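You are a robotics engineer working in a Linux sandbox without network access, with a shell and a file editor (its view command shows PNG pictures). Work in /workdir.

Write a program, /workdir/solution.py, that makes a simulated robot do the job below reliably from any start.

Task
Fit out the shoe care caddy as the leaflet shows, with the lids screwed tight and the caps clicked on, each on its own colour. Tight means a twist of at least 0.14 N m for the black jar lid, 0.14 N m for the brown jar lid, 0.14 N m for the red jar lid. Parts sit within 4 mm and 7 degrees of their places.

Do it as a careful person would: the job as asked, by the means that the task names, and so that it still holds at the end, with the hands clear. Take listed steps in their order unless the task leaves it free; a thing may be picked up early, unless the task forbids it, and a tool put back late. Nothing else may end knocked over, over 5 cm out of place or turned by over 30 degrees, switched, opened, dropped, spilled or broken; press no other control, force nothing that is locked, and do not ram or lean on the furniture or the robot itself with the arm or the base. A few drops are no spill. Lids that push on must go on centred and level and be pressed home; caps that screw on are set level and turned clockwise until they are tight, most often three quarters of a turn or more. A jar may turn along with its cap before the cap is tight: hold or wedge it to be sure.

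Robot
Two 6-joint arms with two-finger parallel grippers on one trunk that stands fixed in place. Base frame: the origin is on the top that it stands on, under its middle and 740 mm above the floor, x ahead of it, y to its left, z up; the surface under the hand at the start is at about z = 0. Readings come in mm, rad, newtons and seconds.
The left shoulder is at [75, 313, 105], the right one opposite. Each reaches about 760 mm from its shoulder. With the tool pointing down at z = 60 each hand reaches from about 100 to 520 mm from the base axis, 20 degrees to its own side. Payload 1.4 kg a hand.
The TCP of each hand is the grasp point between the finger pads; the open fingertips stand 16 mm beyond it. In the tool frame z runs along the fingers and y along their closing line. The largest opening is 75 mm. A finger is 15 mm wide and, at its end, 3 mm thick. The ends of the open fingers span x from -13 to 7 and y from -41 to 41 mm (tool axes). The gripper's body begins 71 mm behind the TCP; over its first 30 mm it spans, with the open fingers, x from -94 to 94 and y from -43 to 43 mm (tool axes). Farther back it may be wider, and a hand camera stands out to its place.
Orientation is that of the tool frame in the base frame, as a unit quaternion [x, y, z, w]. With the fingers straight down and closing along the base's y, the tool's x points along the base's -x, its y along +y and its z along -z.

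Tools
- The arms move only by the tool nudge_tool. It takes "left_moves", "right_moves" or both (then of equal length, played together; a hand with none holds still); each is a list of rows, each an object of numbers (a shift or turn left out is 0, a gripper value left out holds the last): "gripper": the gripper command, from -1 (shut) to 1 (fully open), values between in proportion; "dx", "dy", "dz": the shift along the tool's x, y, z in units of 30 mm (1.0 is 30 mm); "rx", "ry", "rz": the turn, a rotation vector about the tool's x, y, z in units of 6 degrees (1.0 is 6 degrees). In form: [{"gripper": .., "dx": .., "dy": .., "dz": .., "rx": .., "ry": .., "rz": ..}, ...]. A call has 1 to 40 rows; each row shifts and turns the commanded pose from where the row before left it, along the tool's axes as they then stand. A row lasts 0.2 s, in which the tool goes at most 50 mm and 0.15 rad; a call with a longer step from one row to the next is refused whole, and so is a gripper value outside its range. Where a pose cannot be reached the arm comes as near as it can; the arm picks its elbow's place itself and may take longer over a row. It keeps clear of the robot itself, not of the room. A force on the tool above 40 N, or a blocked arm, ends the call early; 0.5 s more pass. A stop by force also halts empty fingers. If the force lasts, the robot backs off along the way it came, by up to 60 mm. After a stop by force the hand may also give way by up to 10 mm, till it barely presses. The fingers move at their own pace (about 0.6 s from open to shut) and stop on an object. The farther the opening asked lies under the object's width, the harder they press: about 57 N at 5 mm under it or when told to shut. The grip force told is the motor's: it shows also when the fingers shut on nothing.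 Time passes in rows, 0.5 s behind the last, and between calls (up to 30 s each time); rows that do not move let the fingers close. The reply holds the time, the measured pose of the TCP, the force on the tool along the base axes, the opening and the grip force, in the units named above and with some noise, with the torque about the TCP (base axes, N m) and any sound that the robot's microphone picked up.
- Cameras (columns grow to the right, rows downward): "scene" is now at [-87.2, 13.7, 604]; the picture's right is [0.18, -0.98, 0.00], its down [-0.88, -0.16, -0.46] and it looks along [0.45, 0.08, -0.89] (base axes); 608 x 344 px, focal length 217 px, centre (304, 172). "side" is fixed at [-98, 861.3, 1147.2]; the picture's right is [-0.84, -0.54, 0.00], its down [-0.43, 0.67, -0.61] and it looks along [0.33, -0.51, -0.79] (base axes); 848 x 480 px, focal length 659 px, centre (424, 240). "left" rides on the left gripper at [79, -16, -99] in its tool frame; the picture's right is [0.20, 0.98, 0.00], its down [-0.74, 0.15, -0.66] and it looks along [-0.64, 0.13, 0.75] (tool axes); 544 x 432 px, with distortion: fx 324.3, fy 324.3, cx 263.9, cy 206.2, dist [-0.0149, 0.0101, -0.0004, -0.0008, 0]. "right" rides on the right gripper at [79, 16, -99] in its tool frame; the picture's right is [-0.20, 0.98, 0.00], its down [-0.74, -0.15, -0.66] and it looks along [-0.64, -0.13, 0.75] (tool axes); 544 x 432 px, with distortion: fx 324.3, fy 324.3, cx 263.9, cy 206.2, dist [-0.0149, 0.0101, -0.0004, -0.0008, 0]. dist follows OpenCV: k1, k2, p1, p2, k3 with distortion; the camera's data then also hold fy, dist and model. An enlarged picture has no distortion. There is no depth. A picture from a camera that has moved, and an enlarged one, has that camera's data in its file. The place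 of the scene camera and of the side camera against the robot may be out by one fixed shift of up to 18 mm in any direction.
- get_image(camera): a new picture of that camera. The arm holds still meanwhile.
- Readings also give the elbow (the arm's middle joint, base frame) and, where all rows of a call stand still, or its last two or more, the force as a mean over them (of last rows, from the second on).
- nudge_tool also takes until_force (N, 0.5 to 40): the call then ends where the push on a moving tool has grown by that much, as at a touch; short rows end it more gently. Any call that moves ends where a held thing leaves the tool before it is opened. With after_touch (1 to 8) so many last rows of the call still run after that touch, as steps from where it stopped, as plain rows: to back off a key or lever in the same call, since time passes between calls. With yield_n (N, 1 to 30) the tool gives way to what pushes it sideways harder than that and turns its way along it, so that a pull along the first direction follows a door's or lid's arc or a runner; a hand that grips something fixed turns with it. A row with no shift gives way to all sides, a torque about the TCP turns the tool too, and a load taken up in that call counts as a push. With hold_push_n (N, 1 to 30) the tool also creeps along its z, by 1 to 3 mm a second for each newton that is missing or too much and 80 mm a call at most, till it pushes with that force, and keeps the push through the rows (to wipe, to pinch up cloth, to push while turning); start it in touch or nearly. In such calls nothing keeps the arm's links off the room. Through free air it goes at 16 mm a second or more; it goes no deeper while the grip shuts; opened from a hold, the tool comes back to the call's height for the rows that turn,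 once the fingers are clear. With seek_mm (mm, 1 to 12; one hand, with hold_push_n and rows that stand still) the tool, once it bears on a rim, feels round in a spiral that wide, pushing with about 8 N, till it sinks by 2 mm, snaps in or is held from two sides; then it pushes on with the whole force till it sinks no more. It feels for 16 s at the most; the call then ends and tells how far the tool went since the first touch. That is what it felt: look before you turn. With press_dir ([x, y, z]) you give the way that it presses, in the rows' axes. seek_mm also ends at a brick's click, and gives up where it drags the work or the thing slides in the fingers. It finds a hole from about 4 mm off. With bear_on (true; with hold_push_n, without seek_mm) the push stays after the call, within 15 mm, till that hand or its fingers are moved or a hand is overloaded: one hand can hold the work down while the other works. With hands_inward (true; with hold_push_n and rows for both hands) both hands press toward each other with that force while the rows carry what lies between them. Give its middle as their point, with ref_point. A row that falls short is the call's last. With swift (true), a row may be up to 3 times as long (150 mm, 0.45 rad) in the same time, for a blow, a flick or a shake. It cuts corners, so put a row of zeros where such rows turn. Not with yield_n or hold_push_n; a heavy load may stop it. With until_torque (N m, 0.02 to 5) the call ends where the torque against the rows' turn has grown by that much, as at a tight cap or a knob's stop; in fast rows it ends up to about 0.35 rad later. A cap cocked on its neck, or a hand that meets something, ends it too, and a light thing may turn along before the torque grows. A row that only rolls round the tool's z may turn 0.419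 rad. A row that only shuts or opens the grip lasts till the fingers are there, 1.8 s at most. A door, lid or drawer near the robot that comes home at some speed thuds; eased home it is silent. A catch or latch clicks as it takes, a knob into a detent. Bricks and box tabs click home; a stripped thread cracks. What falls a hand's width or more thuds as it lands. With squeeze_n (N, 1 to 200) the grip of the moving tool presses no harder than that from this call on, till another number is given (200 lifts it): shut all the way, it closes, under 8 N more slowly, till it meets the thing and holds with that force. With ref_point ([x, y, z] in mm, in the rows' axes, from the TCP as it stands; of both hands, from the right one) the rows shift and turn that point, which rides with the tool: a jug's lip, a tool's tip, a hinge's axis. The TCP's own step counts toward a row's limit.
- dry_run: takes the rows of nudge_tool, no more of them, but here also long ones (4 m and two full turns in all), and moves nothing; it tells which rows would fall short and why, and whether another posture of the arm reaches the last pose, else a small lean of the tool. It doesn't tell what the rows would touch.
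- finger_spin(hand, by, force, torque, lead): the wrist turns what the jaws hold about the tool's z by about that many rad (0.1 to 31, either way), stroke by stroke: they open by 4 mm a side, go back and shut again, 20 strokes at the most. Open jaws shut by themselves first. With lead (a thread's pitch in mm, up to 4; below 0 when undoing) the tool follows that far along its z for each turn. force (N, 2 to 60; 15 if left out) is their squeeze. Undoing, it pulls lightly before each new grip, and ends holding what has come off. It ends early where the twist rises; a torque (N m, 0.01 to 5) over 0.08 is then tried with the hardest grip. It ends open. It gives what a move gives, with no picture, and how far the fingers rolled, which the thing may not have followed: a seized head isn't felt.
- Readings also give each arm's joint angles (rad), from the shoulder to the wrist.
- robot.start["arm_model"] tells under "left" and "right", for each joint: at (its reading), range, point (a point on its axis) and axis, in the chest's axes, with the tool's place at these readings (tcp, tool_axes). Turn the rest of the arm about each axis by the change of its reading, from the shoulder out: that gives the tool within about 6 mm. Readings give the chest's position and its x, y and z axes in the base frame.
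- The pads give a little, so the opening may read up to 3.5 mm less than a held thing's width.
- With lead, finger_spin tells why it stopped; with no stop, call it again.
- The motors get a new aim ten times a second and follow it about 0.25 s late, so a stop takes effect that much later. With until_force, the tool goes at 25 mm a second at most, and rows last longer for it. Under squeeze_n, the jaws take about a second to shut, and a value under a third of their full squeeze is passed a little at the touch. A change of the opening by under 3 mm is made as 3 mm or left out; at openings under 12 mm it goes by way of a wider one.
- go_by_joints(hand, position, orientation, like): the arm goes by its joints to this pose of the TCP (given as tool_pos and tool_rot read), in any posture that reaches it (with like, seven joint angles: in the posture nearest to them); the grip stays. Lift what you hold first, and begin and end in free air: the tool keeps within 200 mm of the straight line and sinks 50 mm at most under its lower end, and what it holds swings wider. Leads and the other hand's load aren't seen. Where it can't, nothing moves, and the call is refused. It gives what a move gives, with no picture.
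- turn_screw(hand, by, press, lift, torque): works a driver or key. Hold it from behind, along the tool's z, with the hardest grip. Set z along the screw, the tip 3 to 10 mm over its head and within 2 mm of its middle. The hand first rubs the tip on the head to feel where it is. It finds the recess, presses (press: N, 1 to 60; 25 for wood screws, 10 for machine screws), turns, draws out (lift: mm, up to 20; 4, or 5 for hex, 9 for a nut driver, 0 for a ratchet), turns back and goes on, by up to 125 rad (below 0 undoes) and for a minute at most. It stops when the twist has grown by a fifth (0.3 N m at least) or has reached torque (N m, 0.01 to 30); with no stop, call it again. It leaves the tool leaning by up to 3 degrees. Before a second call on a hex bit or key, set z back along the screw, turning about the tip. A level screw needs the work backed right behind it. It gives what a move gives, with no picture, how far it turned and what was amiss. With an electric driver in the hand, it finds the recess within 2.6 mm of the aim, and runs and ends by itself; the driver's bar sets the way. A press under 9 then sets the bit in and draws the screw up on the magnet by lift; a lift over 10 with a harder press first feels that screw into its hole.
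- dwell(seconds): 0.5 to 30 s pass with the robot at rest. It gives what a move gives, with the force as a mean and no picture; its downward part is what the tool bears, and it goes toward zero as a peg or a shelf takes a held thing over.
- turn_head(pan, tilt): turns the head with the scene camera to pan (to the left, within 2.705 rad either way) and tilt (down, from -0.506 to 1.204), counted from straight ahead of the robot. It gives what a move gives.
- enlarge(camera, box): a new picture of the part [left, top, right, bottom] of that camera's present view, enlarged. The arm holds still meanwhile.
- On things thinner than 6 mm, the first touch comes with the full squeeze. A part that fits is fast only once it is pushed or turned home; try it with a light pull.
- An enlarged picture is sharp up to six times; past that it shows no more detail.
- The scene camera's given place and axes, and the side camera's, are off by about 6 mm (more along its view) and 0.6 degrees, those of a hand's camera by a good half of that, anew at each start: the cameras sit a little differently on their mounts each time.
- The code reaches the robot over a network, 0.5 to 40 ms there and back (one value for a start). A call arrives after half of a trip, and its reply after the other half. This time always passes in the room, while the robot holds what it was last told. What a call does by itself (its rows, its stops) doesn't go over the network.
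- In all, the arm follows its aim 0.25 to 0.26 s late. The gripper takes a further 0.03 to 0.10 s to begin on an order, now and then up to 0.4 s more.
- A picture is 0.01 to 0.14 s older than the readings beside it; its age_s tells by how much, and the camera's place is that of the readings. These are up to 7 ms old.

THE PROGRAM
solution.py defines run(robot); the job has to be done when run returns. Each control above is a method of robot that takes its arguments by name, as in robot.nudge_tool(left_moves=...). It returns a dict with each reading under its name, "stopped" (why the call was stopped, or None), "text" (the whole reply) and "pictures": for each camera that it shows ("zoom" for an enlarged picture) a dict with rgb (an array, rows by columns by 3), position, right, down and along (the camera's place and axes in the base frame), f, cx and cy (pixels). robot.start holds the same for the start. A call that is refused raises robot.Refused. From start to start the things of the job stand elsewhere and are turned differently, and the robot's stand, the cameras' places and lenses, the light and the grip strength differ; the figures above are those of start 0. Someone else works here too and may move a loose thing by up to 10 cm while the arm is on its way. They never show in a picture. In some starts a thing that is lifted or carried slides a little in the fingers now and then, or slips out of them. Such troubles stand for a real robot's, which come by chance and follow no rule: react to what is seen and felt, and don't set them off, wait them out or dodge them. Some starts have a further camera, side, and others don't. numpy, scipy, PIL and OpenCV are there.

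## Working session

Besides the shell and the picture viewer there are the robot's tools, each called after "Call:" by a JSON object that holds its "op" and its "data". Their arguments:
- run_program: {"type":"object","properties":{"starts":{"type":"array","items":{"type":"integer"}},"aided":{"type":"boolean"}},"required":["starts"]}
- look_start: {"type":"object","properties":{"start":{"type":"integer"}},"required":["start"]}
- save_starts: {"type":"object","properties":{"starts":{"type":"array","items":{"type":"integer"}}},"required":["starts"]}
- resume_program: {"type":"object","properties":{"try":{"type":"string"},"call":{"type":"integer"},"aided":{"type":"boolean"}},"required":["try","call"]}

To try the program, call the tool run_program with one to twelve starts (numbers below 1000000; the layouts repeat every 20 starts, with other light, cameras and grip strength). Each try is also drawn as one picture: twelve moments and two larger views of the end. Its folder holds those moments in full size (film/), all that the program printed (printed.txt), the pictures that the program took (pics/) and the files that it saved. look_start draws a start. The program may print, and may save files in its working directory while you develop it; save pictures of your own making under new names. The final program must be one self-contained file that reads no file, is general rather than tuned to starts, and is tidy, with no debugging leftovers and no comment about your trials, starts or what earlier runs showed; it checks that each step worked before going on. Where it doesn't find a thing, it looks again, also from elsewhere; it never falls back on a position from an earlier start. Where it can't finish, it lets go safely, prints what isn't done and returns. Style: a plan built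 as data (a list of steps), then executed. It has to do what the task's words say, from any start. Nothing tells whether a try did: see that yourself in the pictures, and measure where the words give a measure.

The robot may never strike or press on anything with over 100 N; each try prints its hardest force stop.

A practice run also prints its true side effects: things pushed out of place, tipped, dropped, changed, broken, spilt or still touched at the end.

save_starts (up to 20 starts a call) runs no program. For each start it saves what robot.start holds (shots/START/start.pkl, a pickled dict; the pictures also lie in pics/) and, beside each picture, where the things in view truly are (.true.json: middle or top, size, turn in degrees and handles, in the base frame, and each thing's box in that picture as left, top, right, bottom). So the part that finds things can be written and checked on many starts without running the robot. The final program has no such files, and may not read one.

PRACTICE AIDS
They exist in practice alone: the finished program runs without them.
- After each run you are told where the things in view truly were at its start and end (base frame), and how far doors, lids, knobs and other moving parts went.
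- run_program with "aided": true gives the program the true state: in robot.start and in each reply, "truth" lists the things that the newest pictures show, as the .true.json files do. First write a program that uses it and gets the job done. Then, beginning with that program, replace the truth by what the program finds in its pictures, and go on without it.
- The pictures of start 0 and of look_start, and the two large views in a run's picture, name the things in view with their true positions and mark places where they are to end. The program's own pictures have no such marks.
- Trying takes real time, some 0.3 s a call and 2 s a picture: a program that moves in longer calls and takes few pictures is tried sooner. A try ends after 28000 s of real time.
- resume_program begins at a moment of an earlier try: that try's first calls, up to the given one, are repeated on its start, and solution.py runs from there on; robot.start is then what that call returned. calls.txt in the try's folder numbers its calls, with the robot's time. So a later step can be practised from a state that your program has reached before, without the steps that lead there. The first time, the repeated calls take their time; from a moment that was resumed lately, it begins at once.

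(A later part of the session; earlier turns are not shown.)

```bash
cd /workdir/dev; cat planning.py
```

```text
from parts import *

# ---------------------------------------------------------------- planning

LEEWAY = 16.0  # the least clearance on the way
TIPS = (0, 0, 16)  # the fingertips, in the tool's frame
STIFF_LINE = np.array([-0.21, 0.0, -0.98])  # from the TCP through the wrist, in the tool's axes
HEAD = np.array([-80.0, 0.0, 610.0])  # about where the head's camera is
STAND = Shape(tubes=[(0, 0, 0, 55, 0, 70, DARK), (-20, 0, 0, 45, 70, 300, DARK), (-60, 0, 0, 60, 300, 600, DARK)],
              vague=[(box(15, 105, s * 195, s * 405, 0, 10), DARK) for s in BOTH], step=FAR)


@lru_cache(maxsize=None)
def gripper_skin(opening):
    """Points on the fingers and balls that fill the gripper: x, y, z and radius."""
    balls = [(x, y, -83, 12) for x in (-82, -63, -44, -25, -6) for y in (-33, -11, 11, 33)]
    balls += [(-44, 0, z, 36) for z in (-118, -150)] + [(x, 0, -110, 14) for x in (5, 30, 55)] + [(79, 0, -104, 30)]
    for z in np.linspace(FINGER[0, 0], FINGER[-1, 0], 14):
        x0, x1, inner, outer = (np.interp(-z, -FINGER[:, 0], column) for column in FINGER.T[1:])
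        for s in BOTH:
            balls += [(x, s * (opening / 2 + outer), z, 0) for x in np.linspace(x0, x1, int((x1 - x0) / 9) + 2)]
            balls += [(x, s * (opening / 2 + inner), z, 0) for x in (x0, x1)]
    return np.array(balls, float)


def arm_skin(arm, q, opening, load=None):
    """The balls that fill the arm at these readings; load is a part and its pose in the hand."""
    tool, points, spins = chain(arm.hand, arm.actual(q))
    hand = gripper_skin(round(opening))
    elbow, knuckle, wrist = points[2:5]
    balls = [np.c_[apply(tool, hand[:, :3]), hand[:, 3]],
             np.c_[[wrist, wrist + 55 * spins[4], knuckle, 0.7 * knuckle + 0.3 * elbow], [42, 38, 50, 42]]]
    if load:
        balls.append(load[0].balls(tool @ load[1]))
    return np.vstack(balls)


def clearances(balls, bodies):
    """The gap between the balls and the table, and each body that is near them."""
    gaps = [(balls[:, 2] - balls[:, 3]).min()]
    for shape, frame in bodies:
        local = (balls[:, :3] - frame[:3, 3]) @ frame[:3, :3]
        near = np.maximum(shape.low - local, local - shape.high).max(1) < balls[:, 3] + 25
        if near.any():
            gaps.append((shape.distance(local[near]) - balls[near, 3]).min())
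    return np.array(gaps)


def own_room(hand, q):
    """The gap between the hand and the upper arm or its foot."""
    tool, points, _ = chain(hand, q)
    balls, gaps = apply(tool, [(79, -16 * SIDE[hand], -119), (-36, 0, -54)]), []
    for a, b, girth in ((points[1], points[2], 0), (points[0] * [1, 1, 0], points[0], 10)):
        share = np.clip((balls - a) @ (b - a) / ((b - a) @ (b - a)), 0, 1)
        gaps.append(np.linalg.norm(balls - a - share[:, None] * (b - a), axis=1) - [66, 112] - girth)
    return np.min(gaps)


def awkwardness(arm, q):
    """A cost for joint angles; infinite when they are out of reach."""
    if slack(q) < 0.03:
        return np.inf
    room = own_room(arm.hand, q) if q[2] > 1.8 else FAR
    if room < 11:
        return np.inf
    return (2 * np.exp(-slack(q) / 0.08) + 4 * np.exp(-(q[2] - LOW[2]) / 0.25) + 8 * np.exp(-room / 12)
            + 0.4 * q[4] ** 2 + 0.1 * q[5] ** 2)


def bearing(tool, force):
    """The force on the tool as it bears down.  The soft wrist would rather push along
    the fingers; a little of that is left, but too little to shove the caddy."""
    line = tool[:3, :3] @ STIFF_LINE
    slant = line[:2] / line[2]
    return force * np.r_[slant * min(1, 0.15 / (np.linalg.norm(slant) + 1e-6)), 1]


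@dataclass(eq=False)
class Site:
    """A place where a part rests."""
    base: Thing  # what it is on; None for the table
    rest: np.ndarray  # its pose in the room
    rise: float  # how far it has to be lifted to come clear
    margin: float  # the gap between it and each open finger
    push: float = 0.0  # how hard the hand may have to bear on it


@dataclass
class Stance:
    """Where the tool is as it takes or sets down a part, and the ways there."""
    rest: np.ndarray  # the part's pose
    tool: np.ndarray
    back: np.ndarray  # the open hand, drawn back
    lifted: np.ndarray  # the hand with the part lifted clear
    cost: float
    sweep: float = 0.0  # how far the hand can turn a lid from here


@dataclass
class Leg:
    """One carry of a part, from a stance to a stance."""
    arm: Arm
    hold: np.ndarray  # the part's pose in the hand
    source: Stance
    target: Stance
    cost: float
    base: Thing = None  # what the part is set on; None for the table
    seat: np.ndarray = None  # its pose there
    shift: float = 0.0  # along a plate, from where the cameras put it to where it is felt to go in
    strain: tuple = (0.0, 0.0, 0.0)  # on the seat: the hand's turn, its push, and a correction of that


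def holds(part, lying):
    """The poses that a part may have in the hand, with their costs, the best first."""
    tilts = [*range(-170, 181, 10), *range(-135, 136, 90)] if lying else range(-20, 51, 10)
    found = [(0.3 * rank + min(((tilt - 15) / 35) ** 2, 1.5), inv(pose([x, 0, z], tool_axes(0, deg(tilt))) @ pose(-PAD)))
             for rank, (x, z) in enumerate(part.kind.spots) for tilt in tilts]
    return sorted(found, key=lambda entry: entry[0])


def twins(part, rest):
    """The poses in which a part looks the same and can be taken with a level grip."""
    if not part.kind.round:
        return [rest, rest @ pose(rotation=rot("z", np.pi))]
    if abs(rest[2, 2]) > 0.7:
        level, turns = -np.arctan2(rest[1, 0], rest[0, 0]) * np.sign(rest[2, 2]), np.arange(36) * 10
    else:
        level, turns = np.arctan2(rest[2, 1], rest[2, 0]), (0, 180, 12, -12, 168, 192)
    return [rest @ pose(rotation=rot("z", level + deg(turn))) for turn in turns]


def tipped(tool, pivot, swing, angle):
    """The tool turned about a point so that it points farther away from the shoulder."""
    turn = expm(-angle * rot("z", swing)[:, 1])
    return pose(pivot + turn @ (tool[:3, 3] - pivot), turn @ tool[:3, :3])


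def stand_off(part, hold):
    """How far the hand draws back for its fingertips to clear the part."""
    points = apply(hold, part.skin)
    return float(np.clip(32 - points[np.abs(points[:, 0]) < 30, 2].min(), 40, 75))


class Planner:
    """Finds grasps and ways for one part among the bodies around it."""

    def __init__(self, part, bodies, room=2.0):
        self.part, self.bodies, self.memory = part, [*bodies, (STAND, np.eye(4))], {}
        self.room = room  # the least clearance at a grasp

    def crowding(self, arm, tool, opening, extra=()):
        """A cost for how near the hand comes to other things; infinite when it touches."""
        gaps = clearances(arm_skin(arm, arm.joints_for(tool), opening), [*self.bodies, *extra])
        return np.inf if gaps.min() < self.room else float(np.sum(4 * np.exp(-gaps / 4)))

    def blindness(self, arm, stance):
        """A cost for how little the hand's camera and the head see of the part's foot at a stance, just lifted."""
        frame = shifted(stance.rest, (self.part.kind.depth + 5) * UP)
        tool = frame @ inv(stance.rest) @ stance.tool
        foot = apply(frame, self.part.skin[self.part.skin[:, 2] < 15])
        bodies = [(self.part.shape, frame), (gripper_shape(round(self.part.kind.width)), tool), *self.bodies[:-1]]
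        seen = [np.mean(trace(bodies, eye, unit(foot - eye))[0] > np.linalg.norm(foot - eye, axis=1) - 3)
                for eye in (apply(tool, arm.camera.local[:3, 3]), HEAD)]
        return np.maximum(1 - np.array(seen) / 0.4, 0) @ [5, 2]

    def rise(self):
        """How far the part has to be lifted to come out of where it is."""
        return next((z for z in range(15, 55, 5)
                     if clearances(self.part.balls(shifted(self.part.frame, z * UP)), self.bodies).min() > 5), 55)

    def options(self, arm, hold, site):
        """The stances for each twin of the pose, with only the cost of their joint angles."""
        back = pose([0, 0, -stand_off(self.part, hold)])
        for twin in twins(self.part, site.rest):
            tool = twin @ inv(hold)
            stance = Stance(twin, tool, tool @ back, shifted(tool, site.rise * UP), np.inf)
            if tool[2, 2] < 0.35:
                stance.cost = awkwardness(arm, arm.joints_for(tool))
            q, excess = arm.joints_for(stance.back) if stance.cost < np.inf else None, 0.0
            if q is not None and q[3] > HIGH[3] - 0.06:
                excess = min(q[3] - HIGH[3] + 0.08, deg(15))
                stance.back = tipped(stance.back, apply(stance.back, TIPS), q[0], excess)
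            if stance.cost < np.inf:
                ends = [arm.joints_for(stance.back), arm.joints_for(stance.lifted)]
                if site.push:
                    ends.append(strained(arm.hand, arm.joints_for(tool), twin[:3, 3], bearing(tool, site.push)))
                stance.cost = max(stance.cost, *(awkwardness(arm, end) for end in ends)) + 8 * excess
            yield stance

    def stance(self, arm, hold, site):
        """The best stance at a site, or None."""
        best, opening, key = None, self.part.kind.width + 2 * site.margin, (arm.hand, hold.tobytes(), site)
        if key in self.memory:
            return self.memory[key]
        for stance in sorted(self.options(arm, hold, site), key=lambda s: s.cost):
            bound = best.cost if best else np.inf
            if stance.cost >= bound:
                break
            stance.cost += self.crowding(arm, stance.tool, opening, [(self.part.shape, stance.rest)])
            if stance.cost < bound:
                ways = (blend(stance.tool, stance.back, 0.4), stance.back, blend(stance.tool, stance.lifted, 0.5),
                        stance.lifted)
                stance.cost += max(self.crowding(arm, tool, opening) for tool in ways)
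            if stance.cost < bound and site.push and self.part.kind is DAUBER:
                stance.cost += self.blindness(arm, stance)
            if stance.cost < bound:
                best = stance
        self.memory[key] = best
        return best

    def turning_stance(self, arm, hold, site):
        """The stance from which the hand can turn a lid farthest clockwise, or None."""
        options, opening = list(self.options(arm, hold, site)), self.part.kind.width + 2 * site.margin
        for stance in options:
            if stance.cost < np.inf:
                stance.cost += self.crowding(arm, stance.tool, opening)
        best, best_cost = None, np.inf
        for first, stance in enumerate(options):
            for count in range(2, 10):
                costs = [options[first - k].cost for k in range(count + 1)]
                cost = 0.5 * (max(costs) + np.mean(costs)) + 14 / count
                if cost < best_cost and self.crowding(arm, stance.back, opening) < np.inf:
                    best, best_cost = replace(stance, cost=cost, sweep=deg(10 * count)), cost
        return best

    def leg(self, arms, start, goal, bound):
        """The best carry between two sites that costs less than bound, or None."""
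        best, order = None, sorted((goal, start), key=lambda site: abs(site.rest[2, 2]) < 0.7)
        for arm in arms:
            for cost, hold in holds(self.part, min(start.rest[2, 2], goal.rest[2, 2]) < 0.7):
                for site in order:
                    stance = self.stance(arm, hold, site) if cost < bound else None
                    cost += stance.cost if stance else np.inf
                if cost < bound:
                    source, target = (self.stance(arm, hold, site) for site in (start, goal))
                    if self.way(arm, arm.joints_for(source.lifted), arm.joints_for(target.lifted),
                                self.part.kind.width, (self.part, hold)):
                        best, bound = Leg(arm, hold, source, target, cost, goal.base), cost
        return best

    def journey(self, arms, start, goal, stages, bound=np.inf):
        """The best series of carries that stops at one site of each stage, or None."""
        if not stages:
            leg = self.leg(arms, start, goal, bound)
            return leg and [leg]
        best = None
        for stop in stages[-1]:
            last = self.leg(arms, stop, goal, bound)
            before = last and self.journey(arms, start, stop, stages[:-1], bound - last.cost)
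            if before:
                best = [*before, last]
                bound = sum(leg.cost for leg in best) - 2 * len(stages)
        return best

    def ladder(self, arm, q, opening, load):
        """Joint angles that climb from q, tipping the hand outward only as far as it has to."""
        def room(joints):
            return clearances(arm_skin(arm, joints, opening, load), self.bodies).min()

        rungs, rooms = [q], [room(q)]
        for _ in range(16):
            tool = arm.tool_at(rungs[-1])
            pivot, swing, options = apply(tool, load[1][:3, 3] if load else TIPS), rungs[-1][0], []
            for tip, inward in ((0, 0), (4, 0), (0, 8), (8, 0), (4, 8), (12, 0), (8, 12), (0, -8), (8, -8), (4, -20)):
                step = 14 * UP - inward * rot("z", swing)[:, 0]
                joints = arm.joints_for(shifted(tipped(tool, pivot, swing, deg(tip)), step))
                if (slack(joints) >= min(0.05, slack(rungs[-1])) and joints[2] > min(0.6, rungs[-1][2] - 0.01)
                        and own_room(arm.hand, joints) >= min(15, own_room(arm.hand, rungs[-1]))):
                    options.append((room(joints), joints))
                    if options[-1][0] >= min(rooms[-1] - 0.5, LEEWAY):
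                        break
            best = max(options, key=lambda entry: entry[0], default=(-np.inf, None))
            if best[0] < min(rooms[-1] - 0.5, 4.0):
                break
            rooms.append(best[0])
            rungs.append(best[1])
        return rungs, rooms

    def free(self, arm, a, b, opening, load, leeway):
        count = int(np.abs((b - a) * [500, 500, 400, 280, 220, 160]).max() / 18) + 2
        probes = (a + (b - a) * (k + 1) / count for k in np.argsort(np.arange(1, count) * 0.618 % 1))
        return all(clearances(arm_skin(arm, q, opening, load), self.bodies).min() >= leeway and own_room(arm.hand, q) > 8
                   for q in probes)

    def way(self, arm, start, goal, opening, load=None):
        """Joint angles to pass from start to goal, or None."""
        (up, up_rooms), (down, down_rooms) = (self.ladder(arm, q, opening, load) for q in (start, goal))
        pairs = [(i, j) for i in range(len(up)) for j in range(len(down)) if min(up_rooms[i], down_rooms[j]) >= LEEWAY]
        pairs.sort(key=lambda pair: sum(pair) + 0.5 * max(pair))
        for i, j in pairs[:40:2] + pairs[40::6] + pairs[-1:]:
            if self.free(arm, up[i], down[j], opening, load, LEEWAY):
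                return up[:i + 1] + down[j::-1]
        for i, j in pairs[-1:]:
            high = np.array([(up[i][0] + down[j][0]) / 2, 0.0, 1.3, 0.9, 0.0, (up[i][5] + down[j][5]) / 2])
            if all(self.free(arm, q, high, opening, load, LEEWAY) for q in (up[i], down[j])):
                return up[:i + 1] + [high] + down[j::-1]
        return None
```

```bash
cd /workdir/dev; cat rig.py job.py
```

```text
from planning import *
import re
from devlog import *  # dev

# --------------------------------------------------------------------- rig


class Trouble(Exception):
    """A step did not go as expected."""


def rows_between(poses):
    """The rows of nudge_tool that lead from each pose to the next."""
    twists = [twist_of(a, b) / np.repeat([30.0, deg(6)], 3) for a, b in zip(poses, poses[1:])]
    return [dict(zip(("dx", "dy", "dz", "rx", "ry", "rz"), map(float, twist))) for twist in twists]


def eased(place, pace):
    """Poses along place(0..1) that start and stop gently, at most pace mm apart."""
    probes = [place(share) for share in np.linspace(0, 1, 7)]
    length = 6 * max(max(d, 330 * a) for d, a in map(gap, probes, probes[1:])) / pace
    count = int(np.ceil(length + min(2.0, 0.5 * length) + 1e-6))
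    speeds = np.minimum(np.minimum(np.arange(count), np.arange(count)[::-1]) + 1, 3)
    return [place(share) for share in np.cumsum(speeds) / speeds.sum()]


class Rig:
    """The robot with its cameras, and what is known of the things around it."""

    def __init__(self, robot):
        self.robot, self.belief, self.things = robot, Belief(), {}
        self.arms = [Arm(self.belief, hand) for hand in SIDE]
        self.head = Node(self.belief, np.eye(4), np.zeros((6, 6)))
        self.wide, self.snaps = None, 0
        for arm in self.arms:
            arm.read(robot.start)
            arm.aimed = arm.reading

    def call(self, control, **arguments):
        reply = getattr(self.robot, control)(**arguments)
        for arm in self.arms:
            arm.read(reply)
        self.snaps += "snap" in reply["text"].partition("heard:")[2].partition("\n")[0]
        log_call(self, control, arguments, reply)  # dev
        return reply

    # ---- moving

    def nudge(self, arm, poses, grip=None, touch=False, **options):
        """One call that leads the arm's reading through these poses; grip is an opening in mm.
        In touch with something, the arm is meant to lag behind its aim."""
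        rows = rows_between([arm.aimed, *poses]) or [{}]
        if grip is not None:
            rows[0]["gripper"] = float(np.clip(grip / 37.5 - 1, -1, 1))
        reply = self.call("nudge_tool", **{arm.hand + "_moves": rows}, **options)
        log_spring(arm, [] if reply["stopped"] else poses)  # dev
        short = re.search(r"out of reach, [^:]*: row (?:\d+, )*(\d+)", reply["text"])
        if reply["stopped"] or "hold_push_n" in options:
            arm.aimed = arm.reading
        elif short and poses:
            arm.aimed = poses[int(short[1]) - 1]
            raise Trouble(f"the {arm.hand} arm fell short of its aim")
        elif poses:
            scatter = 0.3 + max(np.multiply(gap(arm.aimed, poses[-1]), [1, 300])) / 150
            arm.aimed = blend(poses[-1], arm.reading, 0.0 if touch else min(scatter, 1.0))
        if arm.load and not arm.load.fills(arm.opening):
            part, arm.load = arm.load, None
            part.put(part.frame, part.spread(10, 10))
            part.known = False
            raise Trouble(f"the {part.name} slipped out of the fingers")
        return reply

    def follow(self, arm, stations, grip=None, pace=40.0):
        """Pass through these joint angles in free air."""
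        poses = []
        for a, b in zip([arm.q, *stations], stations):
            poses += eased(lambda share: forward(arm.hand, a + share * (b - a)), pace)
        for first in range(0, len(poses), 40):
            stopped = self.nudge(arm, poses[first:first + 40], grip)["stopped"]
            if stopped:
                raise Trouble(f"the {arm.hand} arm was stopped on its way: {stopped}")

    def aim(self, arm, tool):
        """What the arm reads when its tool truly has this pose."""
        q = arm.joints_for(tool)
        if slack(q) < -0.02:
            raise Trouble(f"the {arm.hand} arm can't reach there")
        return forward(arm.hand, q)

    def glide(self, arm, tool, pace=12.0, grip=None, **options):
        """Take the tool along a straight line to a pose."""
        start = arm.frame @ inv(arm.reading) @ arm.aimed
        poses = eased(lambda share: self.aim(arm, blend(start, tool, share)), max(pace, gap(start, tool)[0] / 30))
        return self.nudge(arm, poses, grip, **options)

    def grip(self, arm, opening, **options):
        return self.nudge(arm, [], opening, **options)

    # ---- looking

    def bodies(self, *without):
        """The shapes and poses of all that is known, but for the given things and arms."""
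        found = [(thing.shape, thing.frame) for thing in self.things.values() if thing.placed and thing not in without]
        for arm in self.arms:
            found += [] if arm in without else [(arm.shape, arm.frame), *arm.links()]
        return found

    def riders(self, thing):
        """The parts that have been fitted to a thing."""
        return [other for other in self.things.values() if other.done and other.parent is thing]

    def view_of(self, camera, picture):
        view = View(picture, camera.frame)
        view.camera = camera
        balance(view, self.bodies())
        log_view(self, view, picture)  # dev
        return view

    def hand_view(self, arm):
        return self.view_of(arm.camera, self.robot.get_image(camera=arm.hand)["pictures"][arm.hand])

    def wide_view(self):
        self.wide = self.view_of(self.head, self.robot.get_image(camera="scene")["pictures"]["scene"])
        return self.wide

    def head_view(self, point, focal):
        """An enlarged view from the head around a point in the room."""
        self.wide.frame = self.head.frame
        half = self.wide.size / 2 * self.wide.f / focal
        middle = np.clip(self.wide.project(point), half, self.wide.size - half)
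        reply = self.robot.enlarge(camera="scene", box=[*map(float, middle - half), *map(float, middle + half)])
        return self.view_of(self.head, reply["pictures"]["zoom"])

    def fit(self, view, thing, doubt=0.0, within=FAR):
        """Fit a thing in a view, starting from the belief with some more doubt, or within so many mm of it."""
        view.frame, frame, riders = view.camera.frame, thing.frame, self.riders(thing)
        spread, others = self.belief.relative(view.camera, thing)[2] + doubt, self.bodies(thing, *riders)
        spread = np.linalg.inv(np.linalg.inv(spread) + np.linalg.inv(spread_of(within, FAR)))

        def edges_at(place):
            return outline(view, thing.shape, place, others, [(rider.shape, rider.local) for rider in riders])

        points, tangents = edges_at(frame)[:2]
        if len(points) < 8:
            return Fit(frame, np.zeros((6, 6)))
        scale = view.f * np.mean(1 / np.linalg.norm(apply(frame, points) - view.frame[:3, 3], axis=1))
        if scale > 1.2 * thing.finest:
            view, scale = view.shrunk(scale / thing.finest), thing.finest
        jacobian = edge_geometry(view, frame, points, tangents)[2]
        blur = np.sqrt(np.mean(np.sum(jacobian @ spread * jacobian, 1)))
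        fit = align(view, edges_at, frame, frame, spread, (5, 3, 2, 2)) if blur < 3.5 else Fit(frame, np.zeros((6, 6)))
        if fit.merit < (0.75 if blur < 2.5 else 0.85) and blur > 1.0:
            searched = search(view, edges_at, frame, spread)
            fit = searched if searched.merit > fit.merit + 0.02 and searched.hits > fit.hits else fit
        fit.good = fit.merit > 0.5 and fit.count >= min(15 + 4 * blur, 150)
        # Neighbouring edges share their errors, so many count little more than a few.
        fit.trust = min(40 / max(fit.count, 40) * 0.5 / (0.25 + (0.25 * scale) ** 2), 1.0)
        log_fit(self, view, thing, fit, blur, spread)  # dev
        return fit

    def accept(self, view, thing, fit):
        """Correct the belief by a fit."""
        self.belief.absorb(view.camera, thing, inv(view.camera.frame) @ fit.frame, fit.information, fit.trust)

    def sight(self, view, thing, doubt=None):
        """Look for a thing where it should be, and take in what is seen."""
        fit = self.fit(view, thing, 0.0 if doubt is None else doubt)
        if fit.good:
            if doubt is not None:
                thing.loosen(doubt)
            self.accept(view, thing, fit)
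        return fit
from handling import *

# --------------------------------------------------------------------- job

ATTEMPTS = 7  # for each step of the plan


class Job(Handler):
    """Works through the plan, and starts a step afresh when something has gone wrong."""

    def carry(self, part, aside=False):
        """Move a part to its seat, or to a place on the way there."""
        if isinstance(part.parent, Arm):
            leg = self.leg = self.leg_in_hand(part, aside)
        else:
            leg = self.leg = self.next_leg(part)
            self.take(part, leg)
        self.bring(part, leg)
        snaps = self.snaps
        if leg.base is None:
            self.set_down(leg)
        else:
            self.insert(part, leg)
        if part.step.action == "click" and leg.base:
            self.click(part, leg, snaps)
        self.release(part, leg)

    def withdraw(self, arm):
        """Take a hand out of where it was at work, with what it holds."""
        self.glide(arm, arm.frame)
        if not arm.load and 3 < arm.opening < 70 and arm.squeezing:
            self.grip(arm, arm.opening + 2 * NARROW)
        if arm.load:
            self.follow(arm, Planner(arm.load, []).ladder(arm, arm.q, arm.opening, (arm.load, arm.load.local))[0][1:5], pace=10)
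        self.park(arm)

    def review(self, part, closely):
        """See whether things are where they should be, and search for those that aren't."""
        self.wide_view()
        for name in (*NEEDED, "mat"):
            thing = self.things[name]
            if not (thing.known and self.confirm(self.head_view(apply(thing.frame, thing.shape.middle), 600), thing).good):
                log('lost', name)  # dev
                turns = [thing.frame[:3, :3] @ turn for turn in headings(range(-35, 36, 5))]
                self.find_furnishing(thing, thing.frame[:2, 3], 140, turns)
                log('found', name, thing.frame[:3, 3], truth_of(name))  # dev
        held = isinstance(part.parent, Arm)
        for other in dict.fromkeys(self.loose() + [part] * (not held)):
            if not (other.known and self.confirm(self.head_view(other.frame[:3, 3], 800), other).good):
                log('missing', other.name, truth_of(other.step.colour or other.name.split()[-1]))  # dev
                other.known, last = False, other.frame[:2, 3]
                self.search_by_head([other], [last, *TILES])
                self.search_by_hands([other], [last, *SMALL_TILES])
                log('found', other.name, other.known, other.frame[:3, 3], other.frame[2, :3])  # dev
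        if closely and part.parent is None:
            self.inspect([part])

    def install(self, part):
        """Do one step of the plan."""
        base = self.things[part.step.base]
        for attempt in range(ATTEMPTS):
            try:
                if attempt or not part.known:
                    for arm in self.arms:
                        self.withdraw(arm)
                    self.review(part, closely=attempt > 1)
                if not part.known:
                    raise Trouble(f"the {part.name} is not to be seen")
                if isinstance(part.parent, Arm) and attempt % 2 == 0:
                    self.carry(part, aside=True)
                for _ in range(4):
                    if part.parent is not base:
                        self.carry(part)
                if part.parent is not base:
                    raise Trouble(f"the {part.name} doesn't get to its seat")
                if part.step.action == "screw":
                    self.screw(part)
                part.done = True
                checkpoint(self, 'done ' + part.name)  # dev
                return
            except (Trouble, self.robot.Refused) as trouble:
                print(f"{part.name}: {trouble}")
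                log('TROUBLE', part.name, trouble); checkpoint(self, 'trouble')  # dev
        raise Trouble(f"the {part.name} could not be fitted")

    def let_go(self, arm):
        """Put down what the hand holds: properly or, failing that, as it is on a free part of the table."""
        try:
            self.carry(arm.load, aside=True)
        except (Trouble, self.robot.Refused):
            if arm.load:
                part, shoulder = arm.load, np.array([60, 300 * SIDE[arm.hand], 0])
                ways = [spot[:3, 3] - shoulder for spot in self.spots(part)] or [np.array([300, 0, 0])]
                x, y, _ = min(ways, key=lambda way: abs(np.linalg.norm(way) - 350))
                self.go_alone(arm, self.poised(arm, np.arctan2(y, x), np.hypot(x, y), 200))
                self.glide(arm, shifted(arm.frame, -part.balls(part.frame)[:, 2].min() * UP), 5, until_force=8)
                arm.load = None
                self.grip(arm, part.kind.width + 2 * WIDE)
                part.ride(None, part.spread(1, 1))

    def finish(self):
        """Leave the hands empty and clear of the work."""
        for arm in self.arms:
            try:
                if arm.load:
                    self.let_go(arm)
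                self.withdraw(arm)
            except (Trouble, self.robot.Refused) as trouble:
                print(trouble)


def run(robot):
    robot = Counted(robot)  # dev
    job = Job(robot)
    try:
        job.survey()
        checkpoint(job, 'survey')  # dev
        for step in PLAN:
            job.install(job.things[step.name])
    except (Trouble, robot.Refused) as trouble:
        print(trouble)
        log('GAVE UP', trouble)  # dev
    job.finish()
    undone = [part.name for part in job.parts() if not part.done]
    print("Not done: " + ", ".join(undone) if undone else "The caddy is fitted out.")
```

```bash
cd /workdir/dev; cat survey.py
```

```text
from rig import *
from itertools import product

# ------------------------------------------------------------------ survey

def in_axes(frame, spread):
    """A covariance given in the room's axes, in those of a frame."""
    turn = np.kron(np.eye(2), frame[:3, :3].T)
    return turn @ spread @ turn.T


def on_table(thing, frame):
    """The nearest pose flat on the table, and how unsure that is."""
    flat = pose([*frame[:2, 3], 0], rot("z", np.arctan2(frame[1, 0], frame[0, 0])))
    return flat, spread_of([10, 10, 0.2], [0.03, 0.03, 4])


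# The things that stand about: name, shape, the middle and the radius of the part
# of the table to search first, and the headings to try.
FURNISHINGS = [
    ("rack", rack_shape(), (420, 400), 200, headings(range(-110, -69, 5))),
    ("caddy", caddy_shape(), (310, 60), 220, headings(range(0, 180, 10))),
    ("mat", mat_shape(), (330, -230), 200, headings(range(-16, 17, 8))),
    ("low tub", tub_shape(152.4, 82.7, 51.4, 40, (25, 75, 160)), (340, -480), 140, headings(range(-16, 17, 8))),
    ("high tub", tub_shape(145, 115, 103, 95, (185, 115, 135)), (330, 670), 140, headings(range(-12, 13, 6))),
    ("leaflet", leaflet_shape(), (470, 80), 140, headings(range(-6, 7, 6))),
]
TIPPINGS = np.array([expm(deg(angle) * turn[0]) for angle in range(0, 21, 2) for turn in headings(range(0, 360, 15))])
NEEDED = ("caddy", "rack")
TILES = [(x, y) for y in (-280, 50, 380) for x in (390, 215)]  # views from the head that cover the table
SMALL_TILES = [(x, y) for y in range(-380, 500, 210) for x in (400, 220)]  # and from the hands


class Survey(Rig):
    """Finds the things on the table, and finds out how the cameras and arms sit."""

    def poised(self, arm, swing, radius, height):
        place = np.array([60, 300 * SIDE[arm.hand], height]) + radius * rot("z", swing)[:, 0]
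        return inverse(arm.hand, pose(place, tool_axes(swing, deg(25))))

    def parking(self, arm):
        return self.poised(arm, SIDE[arm.hand] * deg(95), 400, 240)

    def travel(self, arm, goal, grip=None):
        """Take the hand and its load to these joint angles, round what is in the way."""
        load = arm.load and (arm.load, arm.load.local)
        planner = Planner(arm.load, self.bodies(arm, arm.load))
        stations = planner.way(arm, arm.q, goal, max(arm.opening, grip or 0), load)
        if stations is None:
            raise Trouble(f"there is no free way for the {arm.hand} arm")
        self.follow(arm, stations[1:] or [goal], grip)

    def park(self, arm):
        if np.abs(arm.q - self.parking(arm)).max() > 0.2:
            self.travel(arm, self.parking(arm))

    def go_alone(self, arm, goal, grip=None):
        """As travel, with the other arm out of the way."""
        for other in self.arms:
            if other is not arm:
                self.park(other)
        self.travel(arm, goal, grip)

    def wake(self):
        """Raise the arms out of the head's view, and see how each camera sits over its fingers."""
        for arm in self.arms:
            self.sight(self.view_of(arm.camera, self.robot.start["pictures"][arm.hand]), arm)
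            rungs = Planner(None, []).ladder(arm, arm.q, arm.opening, None)[0]
            self.follow(arm, [*rungs[1:9], self.poised(arm, arm.q[0], 330, 240), self.parking(arm)])
        self.call("turn_head", pan=0.0, tilt=1.0)
        picture = self.robot.get_image(camera="scene")["pictures"]["scene"]
        self.head.put(View(picture).told, spread_of(11, 0.6))
        self.wide = self.view_of(self.head, picture)

    def doubt(self, thing):
        """How a thing may have moved without anybody having taken it away."""
        if isinstance(thing.parent, Arm):
            pads = adjoint(inv(thing.local) @ pose(PAD))
            return pads @ spread_of([3, 0.3, 3], [1.5, 6, 1.5]) @ pads.T
        if thing.parent is self.things["rack"]:
            return thing.spread([1, 1, 0.1], 1.5)
        if thing.parent is not None:
            return thing.spread([1, 1, 0.3], 0.5) if thing.done else thing.spread([2, 2, 1], 3)
        keep = np.diag([1, 1, 1, 1, 1, 0.01 if isinstance(thing, Part) and thing.kind.round else 1])
        return keep @ in_axes(thing.frame, spread_of([6, 6, 0.1], [0.1, 0.1, 4])) @ keep

    def confirm(self, view, thing):
        """Fit a thing where it should be or near there, and take in what is seen."""
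        fit = self.fit(view, thing)
        if isinstance(thing, Thing) and fit.count >= 15 and not (fit.good and fit.share > 0.7):
            wider = self.fit(view, thing, self.doubt(thing))
            slid = isinstance(thing.parent, Arm) and thing.tilt_between(wider.frame, thing.frame) > deg(5)
            wider.good &= wider.share > 0.75 or not slid
            if wider.good and (not fit.good or wider.share > fit.share + 0.08 and wider.hits > 1.15 * fit.hits):
                thing.loosen(self.doubt(thing))
                fit = wider
        if fit.good:
            self.accept(view, thing, fit)
        return fit

    def look(self, arm, *things):
        view = self.hand_view(arm)
        fits = [self.confirm(view, thing) for thing in things]
        for thing, fit in zip(things, fits):
            if fit.good and self.turn_about(view, thing):
                raise Trouble(f"the {thing.name} is the other way round")
        return fits

    def turn_about(self, view, cap):
        """A cap's outline is the same either way, but its open end is darker inside than on its rim.
        Turn the cap about if the view shows the other end than was thought."""
        if not (isinstance(cap, Part) and cap.kind is CAP and not isinstance(cap.parent, Part)):
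            return False
        eye, length, angles = view.camera.frame[:3, 3], cap.shape.high[2], deg(np.arange(0, 360, 10))
        facing = unit(apply(inv(cap.frame), eye) - cap.shape.middle)[2]
        rings = apply(cap.frame, [[(r * np.cos(a), r * np.sin(a), length * (facing > 0)) for a in angles]
                                  for r in (7, 9, 12.7, 13.4, 14.1)])
        view.frame = view.camera.frame
        pixels, reach = view.project(rings), np.linalg.norm(rings - eye, axis=-1)
        depths = trace(self.bodies(cap), eye, view.rays(pixels.reshape(-1, 2)))[0].reshape(reach.shape)
        seen = (view.inside(pixels) & (depths > reach - 2)).all(0)
        if abs(facing) < 0.35 or seen.sum() < 22 or view.f < 0.7 * reach.mean():
            return False
        light = np.log(view.sample(pixels[:, seen])[..., 2] + 25)
        low, middle = np.percentile(light[2:].max(0) - light[:2].mean(0), [25, 50])
        log('   cap end', cap.name, 'facing %.2f low %.2f middle %.2f' % (facing, low, middle))  # dev
        if not (low > 0.15 if facing > 0 else middle < 0.08):
            return False
        cap.put(cap.local @ pose(length * UP, rot("x", np.pi)), cap.spread(1.5, 2), cap.parent)
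        return True

    def judge(self, view, thing, frame, settle):
        """Try a thing near a pose: how well it fits the view (0 to 1), and where.
        settle gives the nearest pose in which it can rest, and how unsure that is."""
        score, thing.known = 0.0, True
        for _ in range(2):
            thing.put(*settle(thing, frame))
            fit = self.fit(view, thing, within=3 + thing.shape.radius / 12)
            score, frame = fit.share * colour_fit(view, thing.shape, fit.frame, self.bodies(thing)), fit.frame
            if fit.count < 15 or score < 0.15:
                break
        thing.known = False
        return score * min(fit.count / (15 + 0.1 * len(thing.shape.points)), 1), frame

    def adopt(self, view, thing, frame, settle):
        """Take a thing as found; where it stands on the table tells nothing about the camera."""
        thing.put(*settle(thing, frame))
        thing.known = True
        fit = self.fit(view, thing, within=3 + thing.shape.radius / 12)
        thing.loosen(in_axes(thing.frame, spread_of([100, 100, 0], 0)))
        self.accept(view, thing, fit)

    def from_hands(self, points):
        """Views of these points from the nearer free hand, each with its point and the radius that it covers."""
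        for point in points:
            arm = max((arm for arm in self.arms if not arm.load), key=lambda arm: SIDE[arm.hand] * point[1])
            q = self.overlook(arm, np.array([*point[:2], 20.0]), -35 * SIDE[arm.hand], 0)
            if q is not None:
                self.go_alone(arm, q)
                yield self.hand_view(arm), point, 150

    def spot_furnishing(self, thing, view, middle, radius, axes):
        """Search a view for a large thing around a point; True if it is there."""
        thing.known, view.frame = False, view.camera.frame
        whole = joined([(thing.shape, np.eye(4)), *((rider.shape, rider.local) for rider in self.riders(thing))])
        frames = scan(view, whole, [pose([*middle, 0], turn) for turn in axes], self.bodies(), radius, 8, 200)
        frames = [frame for frame in frames if frame[0, 3] > 160][:3]
        if frames and view is self.wide:
            view = self.head_view(frames[0][:3, 3] if thing.name == "leaflet" else apply(frames[0], thing.shape.middle), 500)
        if thing.name == "caddy":
            frames += [frame @ pose(rotation=rot("z", np.pi)) for frame in frames]
        trials = [self.judge(view, thing, frame, on_table) for frame in frames]
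        log('furnishing', thing.name, [(round(s, 2), f[:2, 3].round()) for s, f in trials])  # dev
        score, frame = max(trials, key=lambda trial: trial[0], default=(0, None))
        if score > (0.25 if thing.name in NEEDED else 0.15):
            self.adopt(view, thing, frame, on_table)
        return thing.known

    def find_furnishing(self, thing, middle, radius, axes):
        """Search for a large thing near a point; if the job needs it, also everywhere and from the hands."""
        every = headings(range(0, 360, 10))
        if not (self.spot_furnishing(thing, self.wide, middle, radius, axes) or thing.name not in NEEDED
                or self.spot_furnishing(thing, self.wide_view(), (330, 0), 600, every)
                or any(self.spot_furnishing(thing, *sight, every) for sight in self.from_hands([middle, *TILES]))):
            raise Trouble(f"the {thing.name} is not to be seen")

    def grounds(self):
        return [self.things[name] for name in (*NEEDED, "mat") if self.things[name].known]

    def ground_near(self, point):
        return min(self.grounds(), key=lambda ground: np.linalg.norm(apply(ground.frame, ground.shape.middle)[:2] - point[:2]))

    def terrain(self, points):
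        """The height of the top under each point, and how far that is from changing."""
        level, margin = np.zeros(len(points)), np.full(len(points), FAR)
        for ground in self.grounds():
            local = apply(inv(ground.frame), points)
            beyond = np.maximum(ground.shape.low - local, local - ground.shape.high)[:, :2].max(1)
            level[beyond < 0], margin = MAT_TOP, np.minimum(margin, np.abs(beyond))
        return level, margin

    def rests(self, part, frame):
        """The poses near this one in which a loose part can rest: flat, or tipped over a mat's edge."""
        axes = min((a for attitude, _ in part.attitudes() for a in attitude), key=lambda a: -a[2] @ frame[2, :3])
        if part.kind.round and abs(axes[2, 2]) < 0.5:
            flat = rot("z", np.arctan2(frame[0, 2], -frame[1, 2])) @ rot("x", np.pi / 2)
        else:
            sine = np.cross(frame[:3, :3] @ axes[2], UP)
            flat = expm(unit(sine) * np.arcsin(np.linalg.norm(sine))) @ frame[:3, :3]
        middle = apply(frame, part.shape.middle) * [1, 1, 0]
        points = (np.vstack([part.shape.points, part.skin]) - part.shape.middle) @ flat.T
        heights = (self.terrain(middle + points)[0] - TIPPINGS[:, 2] @ points.T).max(1)
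        found = []
        for off_centre in ((0, 0), (5, 0), (-5, 0), (0, 5), (0, -5)):
            k = np.argmin(heights + TIPPINGS[:, 2, :2] @ off_centre + 6 * np.arccos(TIPPINGS[:, 2, 2]) * (part.kind is not LID))
            rest = pose(middle + heights[k] * UP, TIPPINGS[k] @ flat) @ pose(-part.shape.middle)
            found += [rest] if all(part.tilt_between(rest, other) > deg(6) for other in found) else []
        return found

    def settled(self, part, frame):
        """The nearest pose in which a part can rest, and how unsure that is."""
        rest = min(self.rests(part, frame), key=lambda rest: part.tilt_between(rest, frame))
        level = self.terrain(apply(rest, part.skin))[0]
        flat = np.ptp(level) == 0 or np.abs(rest[2, :3]).max() > 0.9999
        room = spread_of([5, 5, 0.3], [0.1, 0.1, 8]) if flat else spread_of([5, 5, 1], [2.5, 2.5, 8])
        keep = np.diag([1, 1, 1, 1, 1, 0.01 if part.kind.round else 1])
        return rest, keep @ in_axes(rest, room) @ keep + spread_of(0.01, 0.001)

    def guess(self, part, view, middle, radius):
        """Poses around a point in which a view may show a loose part, with their scores."""
        view.frame, guesses, rivals = view.camera.frame, [], self.bodies()
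        for attitude, chance in part.attitudes():
            frames = [part.resting(np.array(middle[:2]), axes, MAT_TOP / 2) for axes in attitude]
            free = [frame for frame in scan(view, part.shape, frames, rivals, radius, 4, 20)
                    if view.inside(view.project(apply(frame, part.skin))).all()
                    and clearances(part.balls(frame), rivals).min() > -7]
            for rest in [rest for frame in free[:3] for rest in self.rests(part, frame)]:
                score, frame = self.judge(view, part, rest, self.settled)
                log('   spot', part.name, f'{score:.2f}', frame[:3, 3], frame[2, :3])  # dev
                guesses.append((score * chance, frame, view))
            if any(score > (0.8 if part.kind in (BOTTLE, CAP) else 0.5) for score, *_ in guesses):
                break
        return guesses

    def spot(self, part, sights):
        """Search views for a loose part; True if it is there."""
        part.known, guesses = False, []
        for sight in sights:
            guesses = sorted(guesses + self.guess(part, *sight), key=lambda guess: -guess[0])
            if guesses and guesses[0][0] > 0.62:
                break
        if guesses and guesses[0][0] > 0.36:
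            best, frame, view = guesses[0]
            self.adopt(view, part, frame, self.settled)
            part.guesses = []
            for score, frame, _ in guesses:
                guess = inv(part.frame) @ frame
                if score > 0.6 * best and all(part.differs(guess, other) for _, other in part.guesses):
                    part.guesses.append((score, guess))
        return part.known

    def second_opinion(self, view, part):
        """Choose among the guesses at a part's pose by another view; False if that shows none of them."""
        if self.fit(view, part).count < 40:
            return True
        trials = [(score, *self.judge(view, part, frame, self.settled))
                  for score, frame in [(score, part.frame @ guess) for score, guess in part.guesses]]
        log('   opinion', part.name, [(round(a, 2), round(b, 2), f[2, :3]) for a, b, f in trials])  # dev
        _, score, frame = max(trials, key=lambda trial: trial[0] + trial[1])
        if score > 0.25:
            self.adopt(view, part, frame, self.settled)
            self.turn_about(view, part)
            part.guesses = [(score, np.eye(4))]
        return part.known

    def search_by_head(self, parts, points):
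        """Search around these points for those of the parts that aren't known."""
        missing = [part for part in parts if not part.known]
        sights = [(self.head_view([*point[:2], 20], 650), point, 260) for point in points if missing]
        for part in missing:
            self.spot(part, sights)

    def search_by_hands(self, parts, points):
        for point in points:
            missing = [part for part in parts if not part.known]
            for sight, part in product(self.from_hands([point] if missing else []), missing):
                self.spot(part, [sight])

    def overlook(self, arm, point, turn, tilt):
        """Joint angles at which the hand's camera looks at a point from well above, best past the fingers."""
        away, options = point[:2] - [60, 300 * SIDE[arm.hand]], []
        for swerve, extra, aside, distance in product((0, -0.5), range(-30, 41, 10), (12, 2, -8), range(290, 480, 45)):
            axes = tool_axes(np.arctan2(away[1], away[0]) + deg(turn) * (1 + swerve), deg(tilt + extra))
            camera = pose(rotation=axes) @ arm.camera.local @ pose(rotation=rot("x", deg(aside)))
            q = arm.joints_for(pose(point - distance * camera[:3, 2] - camera[:3, 3], axes))
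            options.append((awkwardness(arm, q) - swerve + abs(extra) / 20 - aside / 12 + distance / 200, q))
        bodies = [*self.bodies(arm), (STAND, np.eye(4))]
        return next((q for cost, q in sorted(options, key=lambda entry: entry[0])
                     if cost < np.inf and clearances(arm_skin(arm, q, 75), bodies).min() > 45), None)

    def calibrate(self, arm):
        """Look at known things from a few postures, which shows how the arm's readings are off."""
        own = self.things["rack" if arm.hand == "left" else "mat"]
        caddy = self.things["caddy"]
        for thing, turn, tilt in ((own, 0, 0), (caddy, 30, -10), (caddy, -30, 10)):
            q = self.overlook(arm, apply(thing.frame, thing.shape.middle), turn, tilt) if thing.known else None
            if q is not None:
                self.go_alone(arm, q)
                view = self.hand_view(arm)
                self.sight(view, arm)
                for other in sorted(self.grounds(), key=lambda other: other is not thing):
                    self.sight(view, other)
                log('arm', arm.hand, np.degrees(arm.errors[:9]), arm.errors[9:12])  # dev

    def inspect(self, parts):
        """Take a second look at loose parts from the hands, and search for those that aren't there."""
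        seen = [part for part in parts if part.known]
        while seen:
            group = [part for part in seen if gap(part.frame, seen[0].frame)[0] < 150]
            for view, point, _ in self.from_hands([np.mean([part.frame[:2, 3] for part in group], 0)]):
                self.confirm(view, self.ground_near(point))
                for part in group:
                    if not self.second_opinion(view, part):
                        log('doubted', part.name, part.frame[:3, 3], part.frame[2, :3])  # dev
                        self.spot(part, [(view, part.frame[:2, 3], 60)])
            seen = [part for part in seen if part not in group]
        self.search_by_hands(parts, SMALL_TILES)
        self.search_by_head(parts, TILES)

    def parts(self):
        return [self.things[step.name] for step in PLAN]

    def loose(self):
        """The parts that lie about, the large ones first."""
        return sorted((part for part in self.parts() if part.parent is None), key=lambda part: -np.prod(part.shape.high))

    def survey(self):
        for name, shape, *_ in FURNISHINGS:
            self.things[name] = Thing(self.belief, name, shape)
        for step in PLAN:
            part = self.things[step.name] = Part(self.belief, step)
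            if step.racked:
                part.put(pose([*step.racked, MAT_TOP]), part.spread([0.6, 0.4, 0.2], 0.5), self.things["rack"])
                part.known = True
        self.wake()
        for name, _, *where in FURNISHINGS:
            self.find_furnishing(self.things[name], *where)
        self.search_by_head(self.loose(), TILES)
        for arm in self.arms:
            self.calibrate(arm)
        self.inspect(self.loose())
```

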